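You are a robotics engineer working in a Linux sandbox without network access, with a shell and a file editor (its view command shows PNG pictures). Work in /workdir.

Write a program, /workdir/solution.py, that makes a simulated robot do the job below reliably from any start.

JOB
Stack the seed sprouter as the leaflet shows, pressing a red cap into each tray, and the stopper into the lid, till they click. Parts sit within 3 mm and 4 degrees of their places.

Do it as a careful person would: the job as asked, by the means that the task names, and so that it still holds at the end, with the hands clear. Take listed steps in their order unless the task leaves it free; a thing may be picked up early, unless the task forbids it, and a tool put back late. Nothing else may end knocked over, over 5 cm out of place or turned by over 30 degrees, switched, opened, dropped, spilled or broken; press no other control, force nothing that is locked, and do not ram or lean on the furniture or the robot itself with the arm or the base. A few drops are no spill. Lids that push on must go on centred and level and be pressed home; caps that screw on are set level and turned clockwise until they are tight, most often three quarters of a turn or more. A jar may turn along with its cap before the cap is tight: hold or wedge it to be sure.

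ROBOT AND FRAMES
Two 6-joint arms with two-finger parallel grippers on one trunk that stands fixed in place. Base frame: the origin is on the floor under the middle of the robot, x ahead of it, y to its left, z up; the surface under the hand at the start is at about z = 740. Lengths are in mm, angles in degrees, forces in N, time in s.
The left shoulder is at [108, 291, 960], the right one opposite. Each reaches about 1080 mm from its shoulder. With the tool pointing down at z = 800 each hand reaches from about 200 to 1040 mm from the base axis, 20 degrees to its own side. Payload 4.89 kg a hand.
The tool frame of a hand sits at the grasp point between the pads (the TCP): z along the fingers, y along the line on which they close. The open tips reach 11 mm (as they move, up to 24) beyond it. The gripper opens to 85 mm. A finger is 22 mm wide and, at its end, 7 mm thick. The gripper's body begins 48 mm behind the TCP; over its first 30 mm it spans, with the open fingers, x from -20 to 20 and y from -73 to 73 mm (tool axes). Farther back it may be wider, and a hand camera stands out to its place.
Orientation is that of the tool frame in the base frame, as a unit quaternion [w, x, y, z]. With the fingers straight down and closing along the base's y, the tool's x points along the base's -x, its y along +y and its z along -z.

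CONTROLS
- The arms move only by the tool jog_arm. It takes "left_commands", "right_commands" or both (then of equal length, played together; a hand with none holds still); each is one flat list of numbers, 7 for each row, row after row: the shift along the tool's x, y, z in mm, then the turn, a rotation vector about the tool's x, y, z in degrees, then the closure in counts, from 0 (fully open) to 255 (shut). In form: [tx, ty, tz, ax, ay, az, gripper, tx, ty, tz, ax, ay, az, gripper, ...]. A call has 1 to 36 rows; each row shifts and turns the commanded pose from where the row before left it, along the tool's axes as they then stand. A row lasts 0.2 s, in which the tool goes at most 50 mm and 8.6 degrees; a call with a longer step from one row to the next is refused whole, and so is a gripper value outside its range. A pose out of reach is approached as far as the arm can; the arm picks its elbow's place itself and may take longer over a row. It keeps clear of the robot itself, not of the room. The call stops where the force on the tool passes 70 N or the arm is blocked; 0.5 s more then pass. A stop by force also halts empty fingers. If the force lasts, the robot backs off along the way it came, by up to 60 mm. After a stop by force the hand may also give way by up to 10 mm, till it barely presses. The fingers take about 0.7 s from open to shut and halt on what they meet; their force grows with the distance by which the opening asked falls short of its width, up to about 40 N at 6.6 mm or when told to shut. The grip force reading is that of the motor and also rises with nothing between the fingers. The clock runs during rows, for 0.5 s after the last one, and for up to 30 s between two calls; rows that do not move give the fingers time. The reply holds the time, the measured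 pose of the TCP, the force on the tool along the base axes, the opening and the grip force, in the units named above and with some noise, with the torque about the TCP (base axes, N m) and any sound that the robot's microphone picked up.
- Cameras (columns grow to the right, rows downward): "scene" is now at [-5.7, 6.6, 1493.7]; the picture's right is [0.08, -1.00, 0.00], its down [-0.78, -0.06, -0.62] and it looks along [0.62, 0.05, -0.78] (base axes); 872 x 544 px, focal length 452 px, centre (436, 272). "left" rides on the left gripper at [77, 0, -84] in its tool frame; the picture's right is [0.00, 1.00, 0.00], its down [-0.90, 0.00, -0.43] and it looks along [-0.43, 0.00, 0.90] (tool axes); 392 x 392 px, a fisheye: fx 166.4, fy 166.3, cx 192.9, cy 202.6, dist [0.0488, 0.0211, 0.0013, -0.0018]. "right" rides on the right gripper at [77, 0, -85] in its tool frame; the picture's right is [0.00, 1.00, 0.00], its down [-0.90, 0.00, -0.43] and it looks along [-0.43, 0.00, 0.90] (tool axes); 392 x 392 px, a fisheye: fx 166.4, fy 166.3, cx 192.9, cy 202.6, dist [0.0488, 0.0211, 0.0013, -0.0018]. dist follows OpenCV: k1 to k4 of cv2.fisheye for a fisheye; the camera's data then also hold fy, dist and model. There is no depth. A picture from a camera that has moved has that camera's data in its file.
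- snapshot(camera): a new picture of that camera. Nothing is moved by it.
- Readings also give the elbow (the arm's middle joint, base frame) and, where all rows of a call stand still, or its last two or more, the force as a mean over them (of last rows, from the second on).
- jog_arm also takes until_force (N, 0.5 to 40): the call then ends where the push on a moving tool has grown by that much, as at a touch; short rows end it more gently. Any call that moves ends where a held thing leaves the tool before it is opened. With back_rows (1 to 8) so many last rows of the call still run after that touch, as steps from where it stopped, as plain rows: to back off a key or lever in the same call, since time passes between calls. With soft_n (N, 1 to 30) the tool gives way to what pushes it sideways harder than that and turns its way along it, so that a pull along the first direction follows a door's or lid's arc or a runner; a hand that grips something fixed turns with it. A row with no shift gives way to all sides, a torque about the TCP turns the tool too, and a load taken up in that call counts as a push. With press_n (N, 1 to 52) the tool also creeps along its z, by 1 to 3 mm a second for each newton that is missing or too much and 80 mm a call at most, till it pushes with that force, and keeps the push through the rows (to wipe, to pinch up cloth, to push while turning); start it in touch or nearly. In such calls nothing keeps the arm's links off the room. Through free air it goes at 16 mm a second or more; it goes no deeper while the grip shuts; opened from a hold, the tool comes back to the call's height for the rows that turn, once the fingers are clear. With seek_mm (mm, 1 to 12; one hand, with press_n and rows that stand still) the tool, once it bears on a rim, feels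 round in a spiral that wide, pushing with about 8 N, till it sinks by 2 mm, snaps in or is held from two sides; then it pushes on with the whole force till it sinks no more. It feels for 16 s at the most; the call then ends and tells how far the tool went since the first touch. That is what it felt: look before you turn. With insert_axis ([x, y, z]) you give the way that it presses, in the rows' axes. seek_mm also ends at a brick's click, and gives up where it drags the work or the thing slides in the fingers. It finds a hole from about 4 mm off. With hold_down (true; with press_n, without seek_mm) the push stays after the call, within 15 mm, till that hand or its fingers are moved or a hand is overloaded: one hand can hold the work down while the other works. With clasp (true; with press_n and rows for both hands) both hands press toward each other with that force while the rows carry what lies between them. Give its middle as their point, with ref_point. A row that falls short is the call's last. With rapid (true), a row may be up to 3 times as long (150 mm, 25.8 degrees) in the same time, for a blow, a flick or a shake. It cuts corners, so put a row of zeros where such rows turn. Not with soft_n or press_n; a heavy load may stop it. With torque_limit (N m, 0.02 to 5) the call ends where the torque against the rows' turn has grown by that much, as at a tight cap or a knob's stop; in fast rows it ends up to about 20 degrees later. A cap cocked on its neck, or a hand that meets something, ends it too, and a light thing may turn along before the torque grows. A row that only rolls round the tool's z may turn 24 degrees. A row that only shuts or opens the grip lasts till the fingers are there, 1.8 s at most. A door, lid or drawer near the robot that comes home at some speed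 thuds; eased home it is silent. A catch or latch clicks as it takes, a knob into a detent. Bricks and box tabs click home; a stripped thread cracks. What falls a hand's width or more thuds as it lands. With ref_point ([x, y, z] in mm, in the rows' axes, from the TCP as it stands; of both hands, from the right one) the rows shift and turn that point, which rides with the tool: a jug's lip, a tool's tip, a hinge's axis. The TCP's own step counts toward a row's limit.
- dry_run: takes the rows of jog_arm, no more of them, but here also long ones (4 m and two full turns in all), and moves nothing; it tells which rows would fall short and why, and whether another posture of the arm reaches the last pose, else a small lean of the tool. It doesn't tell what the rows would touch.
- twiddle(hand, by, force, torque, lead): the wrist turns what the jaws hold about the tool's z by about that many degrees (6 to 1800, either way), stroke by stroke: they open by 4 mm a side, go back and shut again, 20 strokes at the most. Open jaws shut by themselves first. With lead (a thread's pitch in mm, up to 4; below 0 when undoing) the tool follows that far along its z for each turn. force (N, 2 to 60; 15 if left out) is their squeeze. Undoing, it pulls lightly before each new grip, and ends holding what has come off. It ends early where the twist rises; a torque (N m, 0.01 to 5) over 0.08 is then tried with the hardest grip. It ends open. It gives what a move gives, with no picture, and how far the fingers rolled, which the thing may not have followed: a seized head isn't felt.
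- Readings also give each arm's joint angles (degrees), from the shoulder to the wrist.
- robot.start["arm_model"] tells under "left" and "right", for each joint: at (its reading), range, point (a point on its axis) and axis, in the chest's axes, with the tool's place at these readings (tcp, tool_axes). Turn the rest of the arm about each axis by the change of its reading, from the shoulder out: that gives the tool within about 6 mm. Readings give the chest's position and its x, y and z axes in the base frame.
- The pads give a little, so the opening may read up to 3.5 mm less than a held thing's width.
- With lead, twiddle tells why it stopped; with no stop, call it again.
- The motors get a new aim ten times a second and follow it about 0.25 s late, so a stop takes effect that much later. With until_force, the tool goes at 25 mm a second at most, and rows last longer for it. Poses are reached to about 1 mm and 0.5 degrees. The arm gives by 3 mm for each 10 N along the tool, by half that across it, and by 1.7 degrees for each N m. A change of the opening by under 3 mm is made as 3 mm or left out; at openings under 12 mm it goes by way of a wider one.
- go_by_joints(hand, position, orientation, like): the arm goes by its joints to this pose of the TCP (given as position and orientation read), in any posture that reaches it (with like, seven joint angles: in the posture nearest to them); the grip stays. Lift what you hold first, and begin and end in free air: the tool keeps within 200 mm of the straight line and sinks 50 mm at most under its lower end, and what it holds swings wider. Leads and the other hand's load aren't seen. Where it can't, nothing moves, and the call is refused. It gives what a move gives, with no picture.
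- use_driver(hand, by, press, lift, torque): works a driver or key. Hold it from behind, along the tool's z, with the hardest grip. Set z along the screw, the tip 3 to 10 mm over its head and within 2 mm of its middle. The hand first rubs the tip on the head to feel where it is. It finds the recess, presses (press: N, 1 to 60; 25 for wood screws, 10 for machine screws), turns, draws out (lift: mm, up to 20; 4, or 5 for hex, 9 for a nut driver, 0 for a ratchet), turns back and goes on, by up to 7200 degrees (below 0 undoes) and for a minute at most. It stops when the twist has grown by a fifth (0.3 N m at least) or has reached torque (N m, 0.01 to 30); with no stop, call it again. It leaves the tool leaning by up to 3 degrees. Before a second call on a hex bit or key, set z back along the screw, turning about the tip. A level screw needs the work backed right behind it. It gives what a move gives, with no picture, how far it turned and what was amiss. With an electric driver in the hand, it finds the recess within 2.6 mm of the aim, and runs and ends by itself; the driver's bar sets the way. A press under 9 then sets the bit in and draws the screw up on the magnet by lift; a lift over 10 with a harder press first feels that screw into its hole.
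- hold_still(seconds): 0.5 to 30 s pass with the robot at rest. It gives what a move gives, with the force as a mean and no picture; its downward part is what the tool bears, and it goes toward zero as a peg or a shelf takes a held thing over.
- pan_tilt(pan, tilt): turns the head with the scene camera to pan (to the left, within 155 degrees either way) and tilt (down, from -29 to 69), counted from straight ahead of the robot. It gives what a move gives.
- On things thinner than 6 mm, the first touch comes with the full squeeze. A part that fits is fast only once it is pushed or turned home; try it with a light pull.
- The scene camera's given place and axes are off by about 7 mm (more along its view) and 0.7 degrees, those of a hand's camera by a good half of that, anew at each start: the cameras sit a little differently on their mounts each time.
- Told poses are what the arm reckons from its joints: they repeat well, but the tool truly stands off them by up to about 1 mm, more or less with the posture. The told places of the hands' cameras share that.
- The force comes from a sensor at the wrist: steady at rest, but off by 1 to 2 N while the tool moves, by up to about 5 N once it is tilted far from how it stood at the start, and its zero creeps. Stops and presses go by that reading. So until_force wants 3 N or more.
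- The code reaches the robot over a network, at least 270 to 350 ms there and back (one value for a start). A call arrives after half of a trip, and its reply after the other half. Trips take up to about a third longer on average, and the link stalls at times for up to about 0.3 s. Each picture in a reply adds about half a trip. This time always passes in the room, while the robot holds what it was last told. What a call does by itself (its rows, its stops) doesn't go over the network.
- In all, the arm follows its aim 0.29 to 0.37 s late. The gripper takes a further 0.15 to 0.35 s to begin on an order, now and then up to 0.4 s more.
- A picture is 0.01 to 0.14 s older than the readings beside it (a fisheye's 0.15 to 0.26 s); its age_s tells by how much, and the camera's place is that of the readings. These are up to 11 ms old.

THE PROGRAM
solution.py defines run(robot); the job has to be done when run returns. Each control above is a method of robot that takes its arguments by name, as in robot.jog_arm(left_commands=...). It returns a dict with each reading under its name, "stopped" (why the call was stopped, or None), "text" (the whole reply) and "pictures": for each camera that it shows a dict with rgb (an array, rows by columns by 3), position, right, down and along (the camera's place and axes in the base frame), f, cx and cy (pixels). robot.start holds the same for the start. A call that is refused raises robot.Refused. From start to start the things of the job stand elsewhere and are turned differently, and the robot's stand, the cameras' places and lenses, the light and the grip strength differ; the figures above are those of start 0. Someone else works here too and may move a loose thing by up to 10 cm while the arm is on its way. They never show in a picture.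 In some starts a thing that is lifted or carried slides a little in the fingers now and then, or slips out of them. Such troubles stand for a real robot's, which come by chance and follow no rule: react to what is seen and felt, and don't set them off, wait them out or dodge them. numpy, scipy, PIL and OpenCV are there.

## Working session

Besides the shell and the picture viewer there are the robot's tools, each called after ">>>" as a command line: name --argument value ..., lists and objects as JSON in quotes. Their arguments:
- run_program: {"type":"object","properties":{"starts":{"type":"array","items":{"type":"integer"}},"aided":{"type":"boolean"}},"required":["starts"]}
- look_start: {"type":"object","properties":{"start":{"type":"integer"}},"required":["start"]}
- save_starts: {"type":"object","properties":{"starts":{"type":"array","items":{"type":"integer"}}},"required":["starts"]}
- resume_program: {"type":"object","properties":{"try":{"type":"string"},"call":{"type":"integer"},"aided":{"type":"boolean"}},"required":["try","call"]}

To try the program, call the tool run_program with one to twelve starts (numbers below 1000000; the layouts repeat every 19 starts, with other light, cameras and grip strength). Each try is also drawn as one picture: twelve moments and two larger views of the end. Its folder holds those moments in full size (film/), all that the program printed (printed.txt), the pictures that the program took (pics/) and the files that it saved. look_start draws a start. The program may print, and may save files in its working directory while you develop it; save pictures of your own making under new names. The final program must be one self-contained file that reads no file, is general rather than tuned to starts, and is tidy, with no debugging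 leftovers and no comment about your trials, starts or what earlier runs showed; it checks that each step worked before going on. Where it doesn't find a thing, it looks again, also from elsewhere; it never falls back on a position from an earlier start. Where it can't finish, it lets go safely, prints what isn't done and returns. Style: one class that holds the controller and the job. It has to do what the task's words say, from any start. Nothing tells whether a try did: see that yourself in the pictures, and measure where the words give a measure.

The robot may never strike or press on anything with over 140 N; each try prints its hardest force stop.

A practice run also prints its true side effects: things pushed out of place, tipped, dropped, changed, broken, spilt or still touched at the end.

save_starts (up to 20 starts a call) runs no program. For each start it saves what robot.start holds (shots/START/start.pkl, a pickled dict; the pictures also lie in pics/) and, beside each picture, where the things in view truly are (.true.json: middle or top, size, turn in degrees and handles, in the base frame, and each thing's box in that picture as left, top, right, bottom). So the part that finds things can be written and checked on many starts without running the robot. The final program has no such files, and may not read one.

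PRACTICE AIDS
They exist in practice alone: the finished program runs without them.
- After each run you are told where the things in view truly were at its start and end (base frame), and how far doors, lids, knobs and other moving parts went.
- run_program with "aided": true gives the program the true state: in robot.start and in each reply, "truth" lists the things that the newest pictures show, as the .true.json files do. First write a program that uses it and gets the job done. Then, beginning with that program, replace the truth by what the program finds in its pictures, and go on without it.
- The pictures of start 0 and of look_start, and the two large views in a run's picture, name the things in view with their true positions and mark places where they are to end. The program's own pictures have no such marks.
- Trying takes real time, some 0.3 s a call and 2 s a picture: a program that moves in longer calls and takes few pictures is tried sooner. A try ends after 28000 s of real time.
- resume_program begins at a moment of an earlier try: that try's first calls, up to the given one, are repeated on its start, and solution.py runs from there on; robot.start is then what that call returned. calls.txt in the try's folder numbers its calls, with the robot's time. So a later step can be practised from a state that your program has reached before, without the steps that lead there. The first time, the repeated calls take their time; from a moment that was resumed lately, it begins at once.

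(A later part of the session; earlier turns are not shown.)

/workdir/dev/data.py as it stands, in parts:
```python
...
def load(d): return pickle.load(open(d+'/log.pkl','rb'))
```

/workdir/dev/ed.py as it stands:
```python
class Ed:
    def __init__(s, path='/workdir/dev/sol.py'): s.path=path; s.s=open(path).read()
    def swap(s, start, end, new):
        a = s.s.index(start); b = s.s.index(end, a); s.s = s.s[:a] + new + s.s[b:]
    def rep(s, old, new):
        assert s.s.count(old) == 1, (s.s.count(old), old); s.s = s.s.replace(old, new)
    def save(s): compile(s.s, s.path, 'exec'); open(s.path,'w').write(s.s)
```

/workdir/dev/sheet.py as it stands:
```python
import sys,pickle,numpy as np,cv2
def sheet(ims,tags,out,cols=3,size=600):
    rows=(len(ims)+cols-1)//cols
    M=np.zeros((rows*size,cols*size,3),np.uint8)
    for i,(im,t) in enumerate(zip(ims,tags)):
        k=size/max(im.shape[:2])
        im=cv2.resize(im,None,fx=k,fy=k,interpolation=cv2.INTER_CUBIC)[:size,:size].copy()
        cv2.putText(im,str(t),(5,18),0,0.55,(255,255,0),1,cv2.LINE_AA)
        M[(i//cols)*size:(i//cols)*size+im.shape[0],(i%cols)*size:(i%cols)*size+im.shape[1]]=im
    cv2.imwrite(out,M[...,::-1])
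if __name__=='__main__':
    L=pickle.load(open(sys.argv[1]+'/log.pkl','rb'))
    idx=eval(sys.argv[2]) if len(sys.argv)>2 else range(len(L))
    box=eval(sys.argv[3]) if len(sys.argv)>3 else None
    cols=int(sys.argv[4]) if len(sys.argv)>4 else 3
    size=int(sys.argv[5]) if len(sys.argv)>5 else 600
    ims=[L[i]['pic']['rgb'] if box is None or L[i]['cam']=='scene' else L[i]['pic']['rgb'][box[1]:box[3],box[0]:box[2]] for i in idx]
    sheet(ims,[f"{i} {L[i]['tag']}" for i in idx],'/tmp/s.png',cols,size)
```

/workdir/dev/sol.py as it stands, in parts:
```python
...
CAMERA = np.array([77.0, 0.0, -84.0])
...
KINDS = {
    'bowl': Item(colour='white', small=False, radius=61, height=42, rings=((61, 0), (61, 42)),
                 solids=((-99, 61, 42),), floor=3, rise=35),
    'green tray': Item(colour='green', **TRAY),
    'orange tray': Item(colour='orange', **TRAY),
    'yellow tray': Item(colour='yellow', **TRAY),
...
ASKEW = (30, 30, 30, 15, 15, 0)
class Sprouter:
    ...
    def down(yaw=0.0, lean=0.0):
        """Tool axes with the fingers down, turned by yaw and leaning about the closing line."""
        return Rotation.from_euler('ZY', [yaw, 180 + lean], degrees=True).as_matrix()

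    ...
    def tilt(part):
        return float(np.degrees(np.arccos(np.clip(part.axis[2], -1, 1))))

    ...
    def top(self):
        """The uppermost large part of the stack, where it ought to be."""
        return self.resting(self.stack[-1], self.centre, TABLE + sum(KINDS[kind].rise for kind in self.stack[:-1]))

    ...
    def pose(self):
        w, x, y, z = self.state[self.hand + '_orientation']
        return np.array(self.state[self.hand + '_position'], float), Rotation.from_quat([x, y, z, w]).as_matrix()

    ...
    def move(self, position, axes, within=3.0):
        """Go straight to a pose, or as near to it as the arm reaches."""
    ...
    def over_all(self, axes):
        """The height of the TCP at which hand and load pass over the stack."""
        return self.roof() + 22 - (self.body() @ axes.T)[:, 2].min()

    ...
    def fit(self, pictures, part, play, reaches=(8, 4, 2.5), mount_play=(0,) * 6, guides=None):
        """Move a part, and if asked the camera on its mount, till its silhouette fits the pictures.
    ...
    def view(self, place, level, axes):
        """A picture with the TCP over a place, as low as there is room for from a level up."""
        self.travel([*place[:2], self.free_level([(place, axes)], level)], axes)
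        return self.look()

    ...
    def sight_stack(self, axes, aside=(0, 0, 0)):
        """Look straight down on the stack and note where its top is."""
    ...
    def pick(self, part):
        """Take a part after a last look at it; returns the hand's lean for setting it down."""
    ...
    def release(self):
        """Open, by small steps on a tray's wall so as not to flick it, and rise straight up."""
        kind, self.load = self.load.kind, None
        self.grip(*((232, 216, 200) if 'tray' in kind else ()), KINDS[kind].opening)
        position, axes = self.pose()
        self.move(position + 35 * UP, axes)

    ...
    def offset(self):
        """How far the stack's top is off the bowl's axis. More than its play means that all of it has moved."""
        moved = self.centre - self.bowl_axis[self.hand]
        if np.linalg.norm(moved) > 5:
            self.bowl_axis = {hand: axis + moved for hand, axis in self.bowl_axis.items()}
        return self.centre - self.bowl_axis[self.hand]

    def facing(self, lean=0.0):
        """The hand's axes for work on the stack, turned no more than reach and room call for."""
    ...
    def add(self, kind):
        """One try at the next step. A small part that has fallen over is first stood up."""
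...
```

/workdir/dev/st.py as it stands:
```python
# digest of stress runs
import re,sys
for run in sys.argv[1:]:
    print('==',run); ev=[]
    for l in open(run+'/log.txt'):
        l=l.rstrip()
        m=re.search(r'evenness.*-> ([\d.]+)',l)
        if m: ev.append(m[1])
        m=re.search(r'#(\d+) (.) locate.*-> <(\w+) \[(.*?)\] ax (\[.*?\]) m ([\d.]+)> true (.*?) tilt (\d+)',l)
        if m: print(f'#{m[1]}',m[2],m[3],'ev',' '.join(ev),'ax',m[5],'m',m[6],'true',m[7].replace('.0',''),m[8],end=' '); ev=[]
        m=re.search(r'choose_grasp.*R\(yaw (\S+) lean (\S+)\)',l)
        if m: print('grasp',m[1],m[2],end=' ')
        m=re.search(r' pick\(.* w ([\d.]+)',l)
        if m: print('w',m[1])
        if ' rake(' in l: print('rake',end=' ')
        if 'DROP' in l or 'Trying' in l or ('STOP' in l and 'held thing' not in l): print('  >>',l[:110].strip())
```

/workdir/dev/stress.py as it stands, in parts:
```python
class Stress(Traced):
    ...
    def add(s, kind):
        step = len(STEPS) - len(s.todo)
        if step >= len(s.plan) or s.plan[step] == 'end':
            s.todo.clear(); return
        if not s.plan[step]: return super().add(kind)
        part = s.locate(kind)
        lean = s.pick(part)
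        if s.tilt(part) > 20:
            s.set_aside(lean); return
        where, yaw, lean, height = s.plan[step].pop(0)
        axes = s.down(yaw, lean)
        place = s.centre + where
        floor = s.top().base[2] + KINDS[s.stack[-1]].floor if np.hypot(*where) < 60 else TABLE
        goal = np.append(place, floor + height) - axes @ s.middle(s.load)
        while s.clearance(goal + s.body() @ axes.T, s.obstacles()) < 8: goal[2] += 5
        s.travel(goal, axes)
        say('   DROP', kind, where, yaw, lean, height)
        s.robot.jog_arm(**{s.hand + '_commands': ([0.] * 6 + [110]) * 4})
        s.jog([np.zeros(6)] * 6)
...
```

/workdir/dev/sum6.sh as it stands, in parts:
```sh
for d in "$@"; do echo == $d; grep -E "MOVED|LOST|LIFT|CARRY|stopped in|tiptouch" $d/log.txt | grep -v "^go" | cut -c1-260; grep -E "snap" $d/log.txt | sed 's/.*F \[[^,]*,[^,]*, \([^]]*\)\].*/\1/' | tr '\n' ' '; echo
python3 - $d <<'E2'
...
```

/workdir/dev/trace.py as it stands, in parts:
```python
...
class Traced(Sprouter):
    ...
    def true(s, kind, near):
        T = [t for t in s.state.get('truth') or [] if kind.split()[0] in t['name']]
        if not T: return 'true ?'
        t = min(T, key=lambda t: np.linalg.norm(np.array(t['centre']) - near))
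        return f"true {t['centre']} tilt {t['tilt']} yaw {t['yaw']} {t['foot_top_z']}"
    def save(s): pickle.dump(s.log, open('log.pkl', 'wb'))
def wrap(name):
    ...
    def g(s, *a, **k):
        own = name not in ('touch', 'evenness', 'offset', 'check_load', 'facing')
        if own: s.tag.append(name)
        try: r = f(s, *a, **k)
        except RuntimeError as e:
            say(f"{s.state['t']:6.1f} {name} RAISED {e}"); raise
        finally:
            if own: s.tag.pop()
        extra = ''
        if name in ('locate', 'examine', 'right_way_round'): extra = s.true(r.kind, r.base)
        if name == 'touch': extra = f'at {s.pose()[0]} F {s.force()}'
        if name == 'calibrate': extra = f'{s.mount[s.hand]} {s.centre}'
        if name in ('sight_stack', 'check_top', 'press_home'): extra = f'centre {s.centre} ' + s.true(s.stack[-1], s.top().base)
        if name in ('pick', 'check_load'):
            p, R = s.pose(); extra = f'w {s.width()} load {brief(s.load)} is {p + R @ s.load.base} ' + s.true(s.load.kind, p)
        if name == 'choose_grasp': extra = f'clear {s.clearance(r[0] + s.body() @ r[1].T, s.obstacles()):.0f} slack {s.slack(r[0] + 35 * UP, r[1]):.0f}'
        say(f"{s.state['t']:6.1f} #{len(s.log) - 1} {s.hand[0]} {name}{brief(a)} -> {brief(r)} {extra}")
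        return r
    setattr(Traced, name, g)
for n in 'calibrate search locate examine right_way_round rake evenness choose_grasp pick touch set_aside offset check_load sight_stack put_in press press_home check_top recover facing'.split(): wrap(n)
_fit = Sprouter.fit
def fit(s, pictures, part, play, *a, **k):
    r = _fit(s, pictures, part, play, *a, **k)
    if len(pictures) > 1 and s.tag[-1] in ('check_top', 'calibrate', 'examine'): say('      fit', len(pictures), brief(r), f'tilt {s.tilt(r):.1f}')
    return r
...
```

View /workdir/runs/026_start33/film.png

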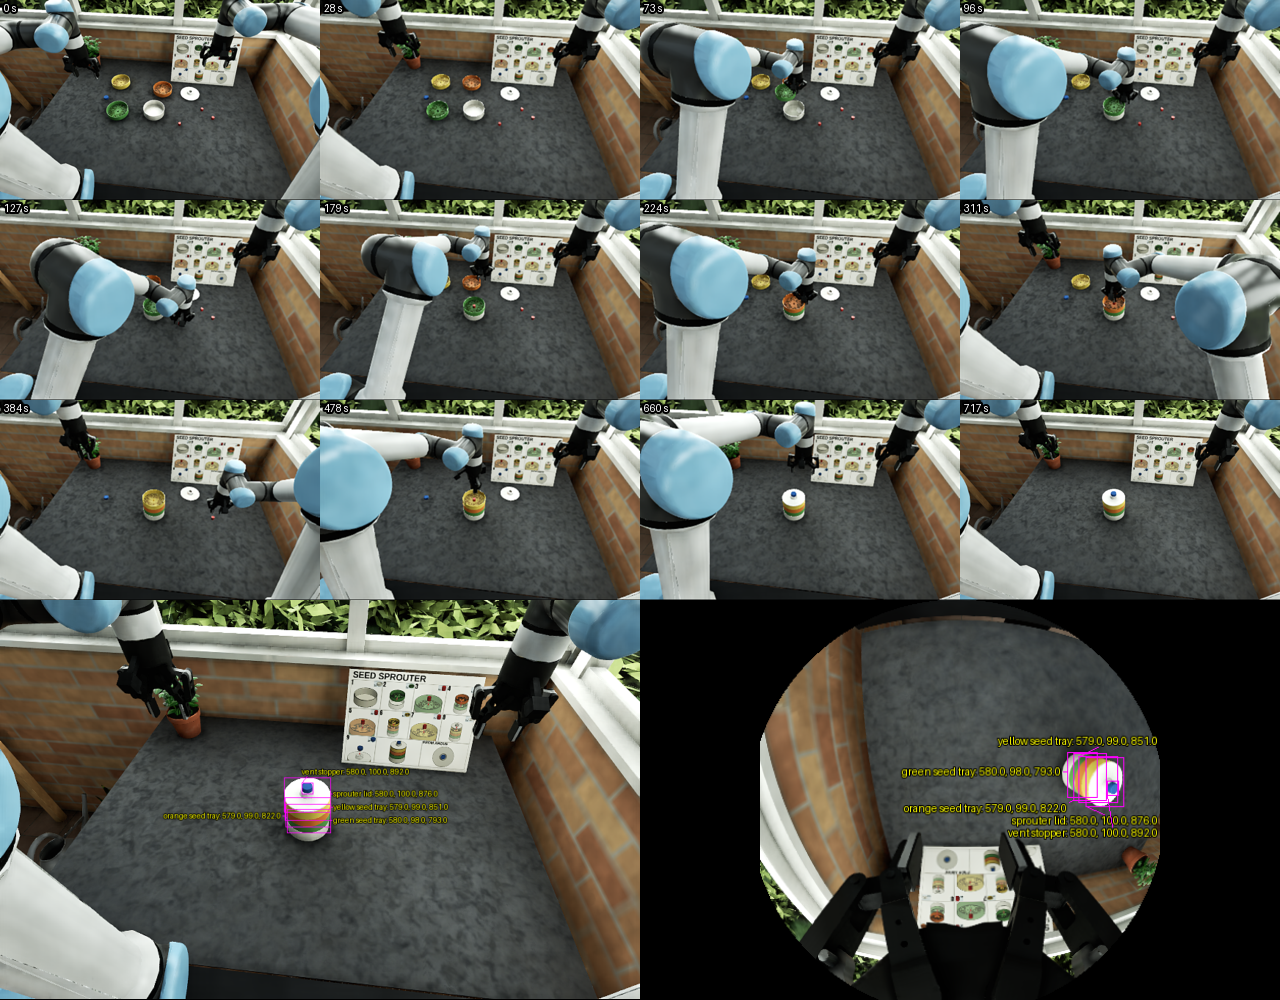

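```bash
cd /workdir; cat > /tmp/a.py <<'E'
import sys,json,glob; sys.path.insert(0,'/workdir/dev')
import numpy as np,cv2
from sheet import sheet
ims=[];tags=[]
for s in range(19):
    best=None
    for f in glob.glob(f'shots/{s}/pics/000_*.true.json'):
        for t in json.load(open(f))['things']:
            if 'leaflet' in t['name'] and 'scene' in f: best=(f,t)
    f=f'shots/{s}/pics/000_scene.png'; im=cv2.imread(f)[...,::-1]
    if best:
        b=[v for k,v in best[1].items() if 'box' in k][0]; l,t,r,bo=[int(x) for x in b]
        im=im[max(t,0):bo,max(l,0):r]
    else: im=im[:220,300:800]
    ims.append(im); tags.append(s)
sheet(ims,tags,'/tmp/s.png',5,320)
E
python3 /tmp/a.py
```

```text
(no output)
```

View /tmp/s.png

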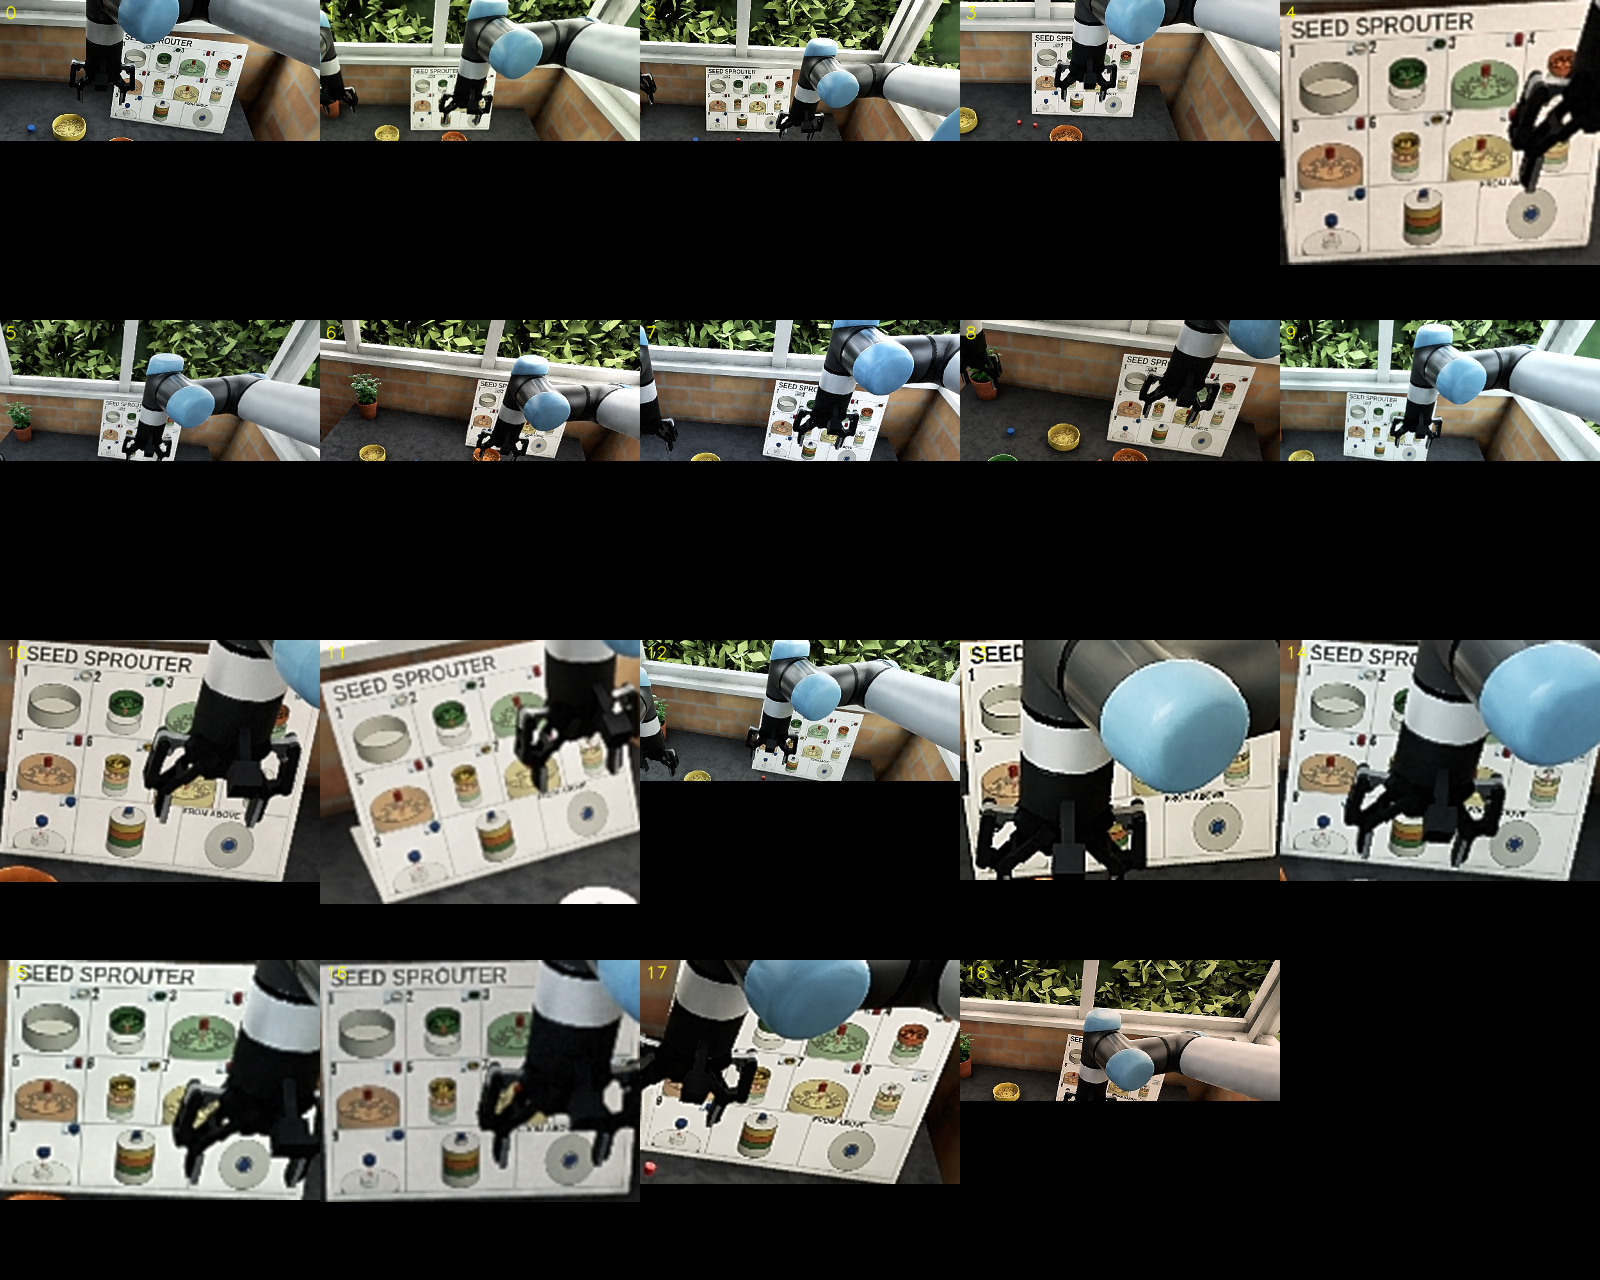

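>>> run_program --starts '[38,39,40,41,42,43,44,46,47,51,54,56]'

```text
start 38: the program ran to its end; ended at 603 s after 292 calls; force stops 0; side effects: none; picture: runs/027_start38/film.png
truly, at the start (base frame, mm): green seed tray middle [657.0, 482.0, 758.0], turned 65.0 degrees; orange seed tray middle [663.0, -57.0, 758.0], turned -24.0 degrees; yellow seed tray middle [770.0, 136.0, 758.0], turned 104.0 degrees; sprouter lid middle [616.0, -274.0, 753.0], turned -153.0 degrees; siphon cap middle [551.0, 327.0, 748.0], turned -44.0 degrees; siphon cap middle [435.0, 235.0, 748.0], turned 62.0 degrees; siphon cap middle [391.0, 51.0, 748.0], turned 78.0 degrees; vent stopper middle [762.0, 276.0, 750.0], turned 114.0 degrees; sprouter bowl middle [580.0, 100.0, 761.0], turned -90.0 degrees
truly, at the end (base frame, mm): green seed tray middle [580.0, 100.0, 793.0], turned 65.0 degrees; orange seed tray middle [580.0, 99.0, 822.0], turned -23.0 degrees; yellow seed tray middle [579.0, 99.0, 851.0], turned 103.0 degrees; sprouter lid middle [580.0, 100.0, 876.0], turned -153.0 degrees; vent stopper middle [580.0, 100.0, 892.0], turned 112.0 degrees
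The sprouter is stacked.

start 39: the program ran to its end; ended at 593 s after 315 calls; force stops 0; side effects: none; picture: runs/027_start39/film.png
truly, at the start (base frame, mm): green seed tray middle [519.0, 199.0, 758.0], turned -160.0 degrees; orange seed tray middle [792.0, -186.0, 758.0], turned 90.0 degrees; yellow seed tray middle [827.0, 153.0, 758.0], turned 80.0 degrees; sprouter lid middle [565.0, -332.0, 753.0], turned -88.0 degrees; siphon cap middle [728.0, -29.0, 748.0], turned -116.0 degrees; siphon cap middle [414.0, -130.0, 748.0], turned 156.0 degrees; siphon cap middle [767.0, 42.0, 748.0], turned -52.0 degrees; vent stopper middle [708.0, 307.0, 750.0], turned -136.0 degrees; sprouter bowl middle [630.0, 0.0, 761.0], turned -90.0 degrees; leaflet middle [1003.0, -172.0, 873.0], turned -87.0 degrees
truly, at the end (base frame, mm): green seed tray middle [630.0, 0.0, 793.0], turned -157.0 degrees; orange seed tray middle [630.0, 0.0, 822.0], turned 91.0 degrees; yellow seed tray middle [629.0, 0.0, 851.0], turned 81.0 degrees; sprouter lid middle [630.0, 0.0, 876.0], turned -83.0 degrees; vent stopper middle [630.0, 0.0, 892.0], turned -135.0 degrees
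Trying again: the lid slipped out of the fingers
The sprouter is stacked.

start 40: the program ran to its end; ended at 631 s after 328 calls; force stops 0; side effects: none; picture: runs/027_start40/film.png
truly, at the start (base frame, mm): green seed tray middle [515.0, 114.0, 758.0], turned -2.0 degrees; orange seed tray middle [579.0, -57.0, 758.0], turned -38.0 degrees; yellow seed tray middle [661.0, 376.0, 758.0], turned 22.0 degrees; sprouter lid middle [756.0, -281.0, 753.0], turned -120.0 degrees; siphon cap middle [714.0, -77.0, 748.0], turned 5.0 degrees; siphon cap middle [806.0, 217.0, 748.0], turned -129.0 degrees; siphon cap middle [874.0, 36.0, 748.0], turned -50.0 degrees; vent stopper middle [849.0, 245.0, 750.0], turned 0.0 degrees; sprouter bowl middle [680.0, 150.0, 761.0], turned -90.0 degrees
truly, at the end (base frame, mm): green seed tray middle [680.0, 151.0, 793.0], turned -4.0 degrees; orange seed tray middle [679.0, 151.0, 822.0], turned -38.0 degrees; yellow seed tray middle [680.0, 151.0, 851.0], turned 25.0 degrees; sprouter lid middle [680.0, 150.0, 876.0], turned -160.0 degrees; vent stopper middle [680.0, 150.0, 892.0], turned -10.0 degrees
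Trying again: the lid does not sit centred
The sprouter is stacked.

start 41: the program ran to its end; ended at 588 s after 315 calls; force stops 0; side effects: none; picture: runs/027_start41/film.png
truly, at the start (base frame, mm): green seed tray middle [388.0, 138.0, 758.0], turned -167.0 degrees; orange seed tray middle [698.0, -49.0, 758.0], turned -89.0 degrees; yellow seed tray middle [791.0, 372.0, 758.0], turned 143.0 degrees; sprouter lid middle [530.0, -143.0, 753.0], turned 55.0 degrees; siphon cap middle [780.0, 73.0, 748.0], turned 72.0 degrees; siphon cap middle [795.0, 140.0, 748.0], turned 126.0 degrees; siphon cap middle [480.0, -30.0, 748.0], turned 128.0 degrees; vent stopper middle [553.0, 282.0, 750.0], turned -125.0 degrees; sprouter bowl middle [580.0, 150.0, 761.0], turned -90.0 degrees; leaflet middle [950.0, -120.0, 873.0], turned -92.0 degrees
truly, at the end (base frame, mm): green seed tray middle [580.0, 150.0, 793.0], turned -166.0 degrees; orange seed tray middle [581.0, 149.0, 822.0], turned -96.0 degrees; yellow seed tray middle [580.0, 149.0, 851.0], turned 142.0 degrees; sprouter lid middle [579.0, 149.0, 876.0], turned 54.0 degrees; vent stopper middle [579.0, 149.0, 892.0], turned -86.0 degrees; sprouter bowl middle [580.0, 150.0, 761.0], turned -90.0 degrees
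The sprouter is stacked.

start 42: the program ran to its end; ended at 601 s after 303 calls; force stops 0; side effects: none; picture: runs/027_start42/film.png
truly, at the start (base frame, mm): green seed tray middle [397.0, 83.0, 758.0], turned -86.0 degrees; orange seed tray middle [661.0, -173.0, 758.0], turned -5.0 degrees; yellow seed tray middle [690.0, 253.0, 758.0], turned 61.0 degrees; sprouter lid middle [665.0, -375.0, 753.0], turned -170.0 degrees; siphon cap middle [328.0, -187.0, 748.0], turned 135.0 degrees; siphon cap middle [733.0, 18.0, 748.0], turned 67.0 degrees; siphon cap middle [473.0, -106.0, 748.0], turned 70.0 degrees; vent stopper middle [574.0, 272.0, 750.0], turned -107.0 degrees; sprouter bowl middle [580.0, 0.0, 761.0], turned -90.0 degrees
truly, at the end (base frame, mm): green seed tray middle [579.0, 1.0, 793.0], turned -88.0 degrees; orange seed tray middle [580.0, 0.0, 822.0], turned -8.0 degrees; yellow seed tray middle [580.0, -1.0, 851.0], turned 59.0 degrees; sprouter lid middle [579.0, 0.0, 876.0], turned -169.0 degrees; vent stopper middle [579.0, 0.0, 892.0], turned -106.0 degrees
The sprouter is stacked.

start 43: the program ran to its end; ended at 615 s after 324 calls; force stops 0; side effects: none; picture: runs/027_start43/film.png
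truly, at the start (base frame, mm): green seed tray middle [505.0, 320.0, 758.0], turned 87.0 degrees; orange seed tray middle [840.0, 23.0, 758.0], turned 170.0 degrees; yellow seed tray middle [639.0, 552.0, 758.0], turned -151.0 degrees; sprouter lid middle [705.0, -235.0, 753.0], turned -121.0 degrees; siphon cap middle [587.0, 189.0, 748.0], turned -111.0 degrees; siphon cap middle [567.0, 48.0, 748.0], turned -48.0 degrees; siphon cap middle [625.0, -59.0, 748.0], turned 59.0 degrees; vent stopper middle [491.0, 84.0, 750.0], turned -134.0 degrees; sprouter bowl middle [680.0, 150.0, 761.0], turned -90.0 degrees
truly, at the end (base frame, mm): green seed tray middle [680.0, 150.0, 793.0], turned 89.0 degrees; orange seed tray middle [680.0, 150.0, 822.0], turned 170.0 degrees; yellow seed tray middle [680.0, 150.0, 851.0], turned -150.0 degrees; sprouter lid middle [680.0, 150.0, 876.0], turned -161.0 degrees; vent stopper middle [680.0, 150.0, 892.0], turned -135.0 degrees
Trying again: the stopper slipped out of the fingers
The sprouter is stacked.

start 44: the program ran to its end; ended at 568 s after 299 calls; force stops 0; side effects: none; picture: runs/027_start44/film.png
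truly, at the start (base frame, mm): green seed tray middle [585.0, 302.0, 758.0], turned -154.0 degrees; orange seed tray middle [911.0, -82.0, 758.0], turned 13.0 degrees; yellow seed tray middle [776.0, 434.0, 758.0], turned -42.0 degrees; sprouter lid middle [670.0, -104.0, 753.0], turned -94.0 degrees; siphon cap middle [704.0, 239.0, 748.0], turned -50.0 degrees; siphon cap middle [524.0, -122.0, 748.0], turned -47.0 degrees; siphon cap middle [585.0, 140.0, 748.0], turned -93.0 degrees; vent stopper middle [789.0, 222.0, 750.0], turned -87.0 degrees; sprouter bowl middle [730.0, 100.0, 761.0], turned -90.0 degrees
truly, at the end (base frame, mm): green seed tray middle [730.0, 100.0, 793.0], turned -154.0 degrees; orange seed tray middle [730.0, 100.0, 822.0], turned 44.0 degrees; yellow seed tray middle [730.0, 99.0, 851.0], turned -42.0 degrees; sprouter lid middle [729.0, 100.0, 876.0], turned -94.0 degrees; vent stopper middle [729.0, 100.0, 892.0], turned -16.0 degrees
The sprouter is stacked.

start 46: the program ran to its end; ended at 580 s after 308 calls; force stops 0; side effects: none; picture: runs/027_start46/film.png
truly, at the start (base frame, mm): green seed tray middle [550.0, 356.0, 758.0], turned -152.0 degrees; orange seed tray middle [698.0, -69.0, 758.0], turned -18.0 degrees; yellow seed tray middle [771.0, 190.0, 758.0], turned -32.0 degrees; sprouter lid middle [419.0, -28.0, 753.0], turned 108.0 degrees; siphon cap middle [555.0, -181.0, 748.0], turned -164.0 degrees; siphon cap middle [516.0, -151.0, 748.0], turned 129.0 degrees; siphon cap middle [687.0, 34.0, 748.0], turned -97.0 degrees; vent stopper middle [753.0, 402.0, 750.0], turned 87.0 degrees; sprouter bowl middle [580.0, 100.0, 761.0], turned -90.0 degrees; pot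 of basil middle [970.0, 597.0, 865.0], turned -90.0 degrees; leaflet middle [926.0, -179.0, 873.0], turned -87.0 degrees
truly, at the end (base frame, mm): green seed tray middle [580.0, 101.0, 793.0], turned -154.0 degrees; orange seed tray middle [581.0, 101.0, 822.0], turned -17.0 degrees; yellow seed tray middle [580.0, 100.0, 851.0], turned -33.0 degrees; sprouter lid middle [579.0, 100.0, 876.0], turned 108.0 degrees; vent stopper middle [579.0, 100.0, 892.0], turned 87.0 degrees
Trying again: the cap is not where it was
The sprouter is stacked.

start 47: the program ran to its end; ended at 608 s after 323 calls; force stops 0; side effects: none; picture: runs/027_start47/film.png
truly, at the start (base frame, mm): green seed tray middle [447.0, 279.0, 758.0], turned -17.0 degrees; orange seed tray middle [706.0, -82.0, 758.0], turned -78.0 degrees; yellow seed tray middle [793.0, 393.0, 758.0], turned -162.0 degrees; sprouter lid middle [503.0, -273.0, 753.0], turned -104.0 degrees; siphon cap middle [517.0, -17.0, 748.0], turned 89.0 degrees; siphon cap middle [696.0, 60.0, 748.0], turned -86.0 degrees; siphon cap middle [481.0, -130.0, 748.0], turned 39.0 degrees; vent stopper middle [573.0, 323.0, 750.0], turned -88.0 degrees; sprouter bowl middle [580.0, 100.0, 761.0], turned -90.0 degrees; leaflet middle [937.0, -29.0, 873.0], turned -97.0 degrees
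truly, at the end (base frame, mm): green seed tray middle [579.0, 100.0, 793.0], turned -19.0 degrees; orange seed tray middle [580.0, 100.0, 822.0], turned -77.0 degrees; yellow seed tray middle [579.0, 100.0, 851.0], turned -163.0 degrees; sprouter lid middle [578.0, 100.0, 876.0], turned -104.0 degrees; vent stopper middle [578.0, 100.0, 892.0], turned -87.0 degrees
Trying again: the orange tray has moved
Trying again: the cap is not where it was
The sprouter is stacked.

start 51: the program ran to its end; ended at 647 s after 347 calls; force stops 0; side effects: none; picture: runs/027_start51/film.png
truly, at the start (base frame, mm): green seed tray middle [531.0, 274.0, 758.0], turned 59.0 degrees; orange seed tray middle [754.0, -48.0, 758.0], turned 86.0 degrees; yellow seed tray middle [905.0, 248.0, 758.0], turned 62.0 degrees; sprouter lid middle [705.0, -338.0, 753.0], turned -82.0 degrees; siphon cap middle [512.0, 8.0, 748.0], turned 86.0 degrees; siphon cap middle [700.0, -185.0, 748.0], turned -41.0 degrees; siphon cap middle [531.0, 140.0, 748.0], turned -98.0 degrees; vent stopper middle [775.0, 68.0, 750.0], turned -2.0 degrees; sprouter bowl middle [630.0, 100.0, 761.0], turned -90.0 degrees
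truly, at the end (base frame, mm): green seed tray middle [631.0, 100.0, 793.0], turned 58.0 degrees; orange seed tray middle [630.0, 101.0, 822.0], turned 87.0 degrees; yellow seed tray middle [630.0, 101.0, 851.0], turned 60.0 degrees; sprouter lid middle [631.0, 100.0, 876.0], turned -81.0 degrees; vent stopper middle [631.0, 100.0, 892.0], turned -31.0 degrees
Trying again: the lid does not sit centred
The sprouter is stacked.

start 54: the program ran to its end; ended at 651 s after 330 calls; force stops 0; side effects: none; picture: runs/027_start54/film.png
truly, at the start (base frame, mm): green seed tray middle [667.0, 247.0, 758.0], turned 153.0 degrees; orange seed tray middle [780.0, -234.0, 758.0], turned 139.0 degrees; yellow seed tray middle [841.0, -4.0, 758.0], turned -120.0 degrees; sprouter lid middle [568.0, -261.0, 753.0], turned -21.0 degrees; siphon cap middle [490.0, 24.0, 748.0], turned -111.0 degrees; siphon cap middle [578.0, -114.0, 748.0], turned -67.0 degrees; siphon cap middle [484.0, -36.0, 748.0], turned -97.0 degrees; vent stopper middle [814.0, 228.0, 750.0], turned 131.0 degrees; sprouter bowl middle [680.0, 50.0, 761.0], turned -90.0 degrees
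truly, at the end (base frame, mm): green seed tray middle [680.0, 51.0, 793.0], turned 151.0 degrees; orange seed tray middle [680.0, 50.0, 822.0], turned 140.0 degrees; yellow seed tray middle [679.0, 49.0, 851.0], turned -118.0 degrees; sprouter lid middle [679.0, 50.0, 876.0], turned -9.0 degrees; vent stopper middle [679.0, 50.0, 892.0], turned 132.0 degrees
Trying again: the lid slipped out of the fingers
The sprouter is stacked.

start 56: the program ran to its end; ended at 590 s after 317 calls; force stops 0; side effects: none; picture: runs/027_start56/film.png
truly, at the start (base frame, mm): green seed tray middle [682.0, 446.0, 758.0], turned 4.0 degrees; orange seed tray middle [765.0, -39.0, 758.0], turned -83.0 degrees; yellow seed tray middle [932.0, 371.0, 758.0], turned -129.0 degrees; sprouter lid middle [668.0, -211.0, 753.0], turned 129.0 degrees; siphon cap middle [713.0, 326.0, 748.0], turned -49.0 degrees; siphon cap middle [615.0, 20.0, 748.0], turned -24.0 degrees; siphon cap middle [610.0, -21.0, 748.0], turned 125.0 degrees; vent stopper middle [786.0, 300.0, 750.0], turned 167.0 degrees; sprouter bowl middle [680.0, 150.0, 761.0], turned -90.0 degrees
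truly, at the end (base frame, mm): green seed tray middle [680.0, 151.0, 793.0], turned 2.0 degrees; orange seed tray middle [680.0, 150.0, 822.0], turned 8.0 degrees; yellow seed tray middle [681.0, 150.0, 851.0], turned -130.0 degrees; sprouter lid middle [679.0, 150.0, 876.0], turned 89.0 degrees; vent stopper middle [679.0, 150.0, 892.0], turned 168.0 degrees
The sprouter is stacked.
```

```bash
cd /workdir; cat > /tmp/e.py <<'E'
import sys; sys.path.insert(0,'/workdir/dev')
from ed import Ed
e=Ed()
e.rep('''    def pick(self, part):
        """Take a part after a last look at it; returns the hand's lean for setting it down."""''','''    def take(self, part):
        """Close the fingers on a part after a last look at it; returns the hand's lean for setting it down."""''')
e.rep('''        self.move([*position[:2], max(self.over_all(axes), position[2] + 25)], axes)
        return lean
''','''        return lean

    def lift(self):
        position, axes = self.pose()
        self.move([*position[:2], max(self.over_all(axes), position[2] + 25)], axes)
''')
e.rep("        lean = self.pick(part)\n","        lean = self.take(part)\n        self.lift()\n")
e.swap("    def check_top(self","    def add(self",'''    def centre_top(self):
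        """Take hold of the stack's top where it sits and slide it onto the bowl's axis."""
        part = self.top()
        self.stack.pop()
        try:
            self.closure[self.hand] = KINDS[part.kind].opening
            self.take(part)
            position, axes = self.pose()
            goal = self.bowl_axis[self.hand] - (axes @ self.load.base)[:2]
            self.move([*goal, position[2] + 0.5], axes, within=0.4)
            self.release()
        finally:
            self.stack.append(part.kind)
            self.load = None

    def sits_level(self, picture, axes):
        """Whether the stack's top is level and fully down, as seen from above and from the side, and its pose."""
        pictures = [picture]
        for side in (1, -1):
            place = self.top().base - axes @ (CAMERA + [-20, 40 * side, 0])
            pictures.append(self.view(place, self.over_all(axes), axes))
            seen = self.fit(pictures, self.top(), ASKEW)
            if seen.match > 0.6 and self.tilt(seen) < 2.5 and seen.base[2] < self.top().base[2] + 5:
                return True, seen
        return seen.match < 0.6, seen

    def check_top(self):
        """See that the stack's top sits level and centred. Slide it if it is off, lay it anew if it is askew."""
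        kind, axes = self.stack[-1], self.facing()
        level, seen = self.sits_level(self.sight_stack(axes), axes)
        if not level and self.corrections:
            self.corrections -= 1
            self.loose.insert(0, seen)
            self.todo.insert(0, self.stack.pop())
            raise RuntimeError(f'the {kind} does not sit level')
        for _ in range(3):
            if level and np.linalg.norm(self.offset()) > 1.8:
                self.centre_top()
                self.sight_stack(axes)
        if not level or np.linalg.norm(self.offset()) > 2.6:
            self.doubts.append(f'the {kind} does not sit {"centred" if level else "level"}')

''')
e.rep("        self.check_top(self.facing())\n","        self.check_top()\n")
e.rep("self.corrections = 5","self.corrections = 4")
e.save()
E
python3 /tmp/e.py
sed -i "s/choose_grasp pick touch/choose_grasp take lift centre_top touch/; s/('pick', 'check_load')/('take', 'lift', 'check_load')/; s/in ('check_top', 'calibrate', 'examine')/in ('check_top', 'calibrate')/" dev/trace.py
sed -i "s/lean = s.pick(part)/lean = s.take(part); s.lift()/" dev/stress.py; sed -i "s/ pick\\\\(/ take\\\\(/" dev/st.py
cat dev/sol.py dev/trace.py > solution.py
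```

```text
(no output)
```

>>> run_program --starts '[33,39,40,54]' --aided true

```text
start 33: the program crashed; ended at 326 s after 176 calls; force stops 0; side effects: none; picture: runs/028_start33/film.png
truly, at the start (base frame, mm): green seed tray middle [556.0, 305.0, 758.0], turned -83.0 degrees; orange seed tray middle [757.0, 66.0, 758.0], turned 2.0 degrees; yellow seed tray middle [797.0, 350.0, 758.0], turned 67.0 degrees; sprouter lid middle [750.0, -110.0, 753.0], turned -173.0 degrees; siphon cap middle [570.0, -234.0, 748.0], turned -76.0 degrees; siphon cap middle [626.0, -178.0, 748.0], turned 3.0 degrees; siphon cap middle [510.0, -49.0, 748.0], turned -79.0 degrees; vent stopper middle [651.0, 405.0, 750.0], turned 90.0 degrees; leaflet middle [954.0, -192.0, 873.0], turned -91.0 degrees; sprouter bowl middle [580.0, 100.0, 761.0], turned -90.0 degrees
truly, at the end (base frame, mm): green seed tray middle [580.0, 101.0, 793.0], turned -81.0 degrees; orange seed tray middle [580.0, 102.0, 822.0], turned 2.0 degrees; yellow seed tray middle [797.0, 350.0, 758.0], turned 67.0 degrees; sprouter lid middle [750.0, -110.0, 753.0], turned -173.0 degrees; siphon cap middle [570.0, -234.0, 748.0], turned -76.0 degrees; siphon cap middle [580.0, 102.0, 824.0], turned 0.0 degrees; vent stopper middle [651.0, 405.0, 750.0], turned 90.0 degrees; sprouter bowl middle [580.0, 100.0, 761.0], turned -90.0 degrees; leaflet middle [954.0, -192.0, 873.0], turned -91.0 degrees
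Trying again: the cap is not where it was
Traceback (most recent call last):
  File "solution.py", line 1081, in run
    try: s.run()
         ~~~~~^^
  File "solution.py", line 996, in run
    self.add(self.todo[0])
    ~~~~~~~~^^^^^^^^^^^^^^
  File "solution.py", line 956, in add
    self.check_top()
    ~~~~~~~~~~~~~~^^
  File "solution.py", line 1056, in g
    try: r = f(s, *a, **k)
             ~^^^^^^^^^^^^
  File "solution.py", line 936, in check_top
    self.centre_top()
    ~~~~~~~~~~~~~~~^^
  File "solution.py", line 1056, in g
    try: r = f(s, *a, **k)
             ~^^^^^^^^^^^^
  File "solution.py", line 905, in centre_top
    self.take(part)
    ~~~~~~~~~^^^^^^
  File "solution.py", line 1056, in g
    try: r = f(s, *a, **k)
             ~^^^^^^^^^^^^
  File "solution.py", line 765, in take
    if seen.match < 0.5 * part.match or self.apart(seen.base, part.base) > 5:
                          ^^^^^^^^^^
AttributeError: 'types.SimpleNamespace' object has no attribute 'match'

start 39: the program ran to its end; ended at 572 s after 303 calls; force stops 0; side effects: none; picture: runs/028_start39/film.png
truly, at the start (base frame, mm): green seed tray middle [519.0, 199.0, 758.0], turned -160.0 degrees; orange seed tray middle [792.0, -186.0, 758.0], turned 90.0 degrees; yellow seed tray middle [827.0, 153.0, 758.0], turned 80.0 degrees; sprouter lid middle [565.0, -332.0, 753.0], turned -88.0 degrees; siphon cap middle [728.0, -29.0, 748.0], turned -116.0 degrees; siphon cap middle [414.0, -130.0, 748.0], turned 156.0 degrees; siphon cap middle [767.0, 42.0, 748.0], turned -52.0 degrees; vent stopper middle [708.0, 307.0, 750.0], turned -136.0 degrees; sprouter bowl middle [630.0, 0.0, 761.0], turned -90.0 degrees; leaflet middle [1003.0, -172.0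, 873.0], turned -87.0 degrees
truly, at the end (base frame, mm): green seed tray middle [630.0, 0.0, 793.0], turned -161.0 degrees; orange seed tray middle [630.0, 0.0, 822.0], turned 90.0 degrees; yellow seed tray middle [630.0, 0.0, 851.0], turned 80.0 degrees; sprouter lid middle [630.0, 0.0, 876.0], turned -88.0 degrees; vent stopper middle [630.0, 0.0, 892.0], turned -133.0 degrees
Trying again: the green tray has moved
The sprouter is stacked.

start 40: the program ran to its end; ended at 577 s after 297 calls; force stops 0; side effects: none; picture: runs/028_start40/film.png
truly, at the start (base frame, mm): green seed tray middle [515.0, 114.0, 758.0], turned -2.0 degrees; orange seed tray middle [579.0, -57.0, 758.0], turned -38.0 degrees; yellow seed tray middle [661.0, 376.0, 758.0], turned 22.0 degrees; sprouter lid middle [756.0, -281.0, 753.0], turned -120.0 degrees; siphon cap middle [714.0, -77.0, 748.0], turned 5.0 degrees; siphon cap middle [806.0, 217.0, 748.0], turned -129.0 degrees; siphon cap middle [874.0, 36.0, 748.0], turned -50.0 degrees; vent stopper middle [849.0, 245.0, 750.0], turned 0.0 degrees; sprouter bowl middle [680.0, 150.0, 761.0], turned -90.0 degrees
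truly, at the end (base frame, mm): green seed tray middle [681.0, 150.0, 793.0], turned -1.0 degrees; orange seed tray middle [680.0, 150.0, 822.0], turned -38.0 degrees; yellow seed tray middle [680.0, 150.0, 851.0], turned 24.0 degrees; sprouter lid middle [681.0, 151.0, 876.0], turned -160.0 degrees; vent stopper middle [681.0, 151.0, 892.0], turned -8.0 degrees
The sprouter is stacked.

start 54: the program ran to its end; ended at 604 s after 302 calls; force stops 0; side effects: none; picture: runs/028_start54/film.png
truly, at the start (base frame, mm): green seed tray middle [667.0, 247.0, 758.0], turned 153.0 degrees; orange seed tray middle [780.0, -234.0, 758.0], turned 139.0 degrees; yellow seed tray middle [841.0, -4.0, 758.0], turned -120.0 degrees; sprouter lid middle [568.0, -261.0, 753.0], turned -21.0 degrees; siphon cap middle [490.0, 24.0, 748.0], turned -111.0 degrees; siphon cap middle [578.0, -114.0, 748.0], turned -67.0 degrees; siphon cap middle [484.0, -36.0, 748.0], turned -97.0 degrees; vent stopper middle [814.0, 228.0, 750.0], turned 131.0 degrees; sprouter bowl middle [680.0, 50.0, 761.0], turned -90.0 degrees
truly, at the end (base frame, mm): green seed tray middle [680.0, 50.0, 793.0], turned 151.0 degrees; orange seed tray middle [680.0, 49.0, 822.0], turned 141.0 degrees; yellow seed tray middle [680.0, 50.0, 851.0], turned -118.0 degrees; sprouter lid middle [679.0, 50.0, 876.0], turned -21.0 degrees; vent stopper middle [679.0, 50.0, 892.0], turned 132.0 degrees
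The sprouter is stacked.
```

```bash
cd /workdir; for s in 33 39 40 54; do echo == $s; grep -E -B7 -A2 'centre_top\(' runs/028_start$s/log.txt | grep -E 'offset|centre_top|sight_stack|take' | cut -c1-30,31-200 | sed 's/load <[^>]*>//; s/R(yaw[^)]*)//; s/<[^>]*>//'; grep -B6 -A1 'slipped' runs/028_start$s/log.txt | sed 's/<[^>]*>//g' | cut -c1-170; done
```

```text
== 33
== 39
== 40
== 54
```

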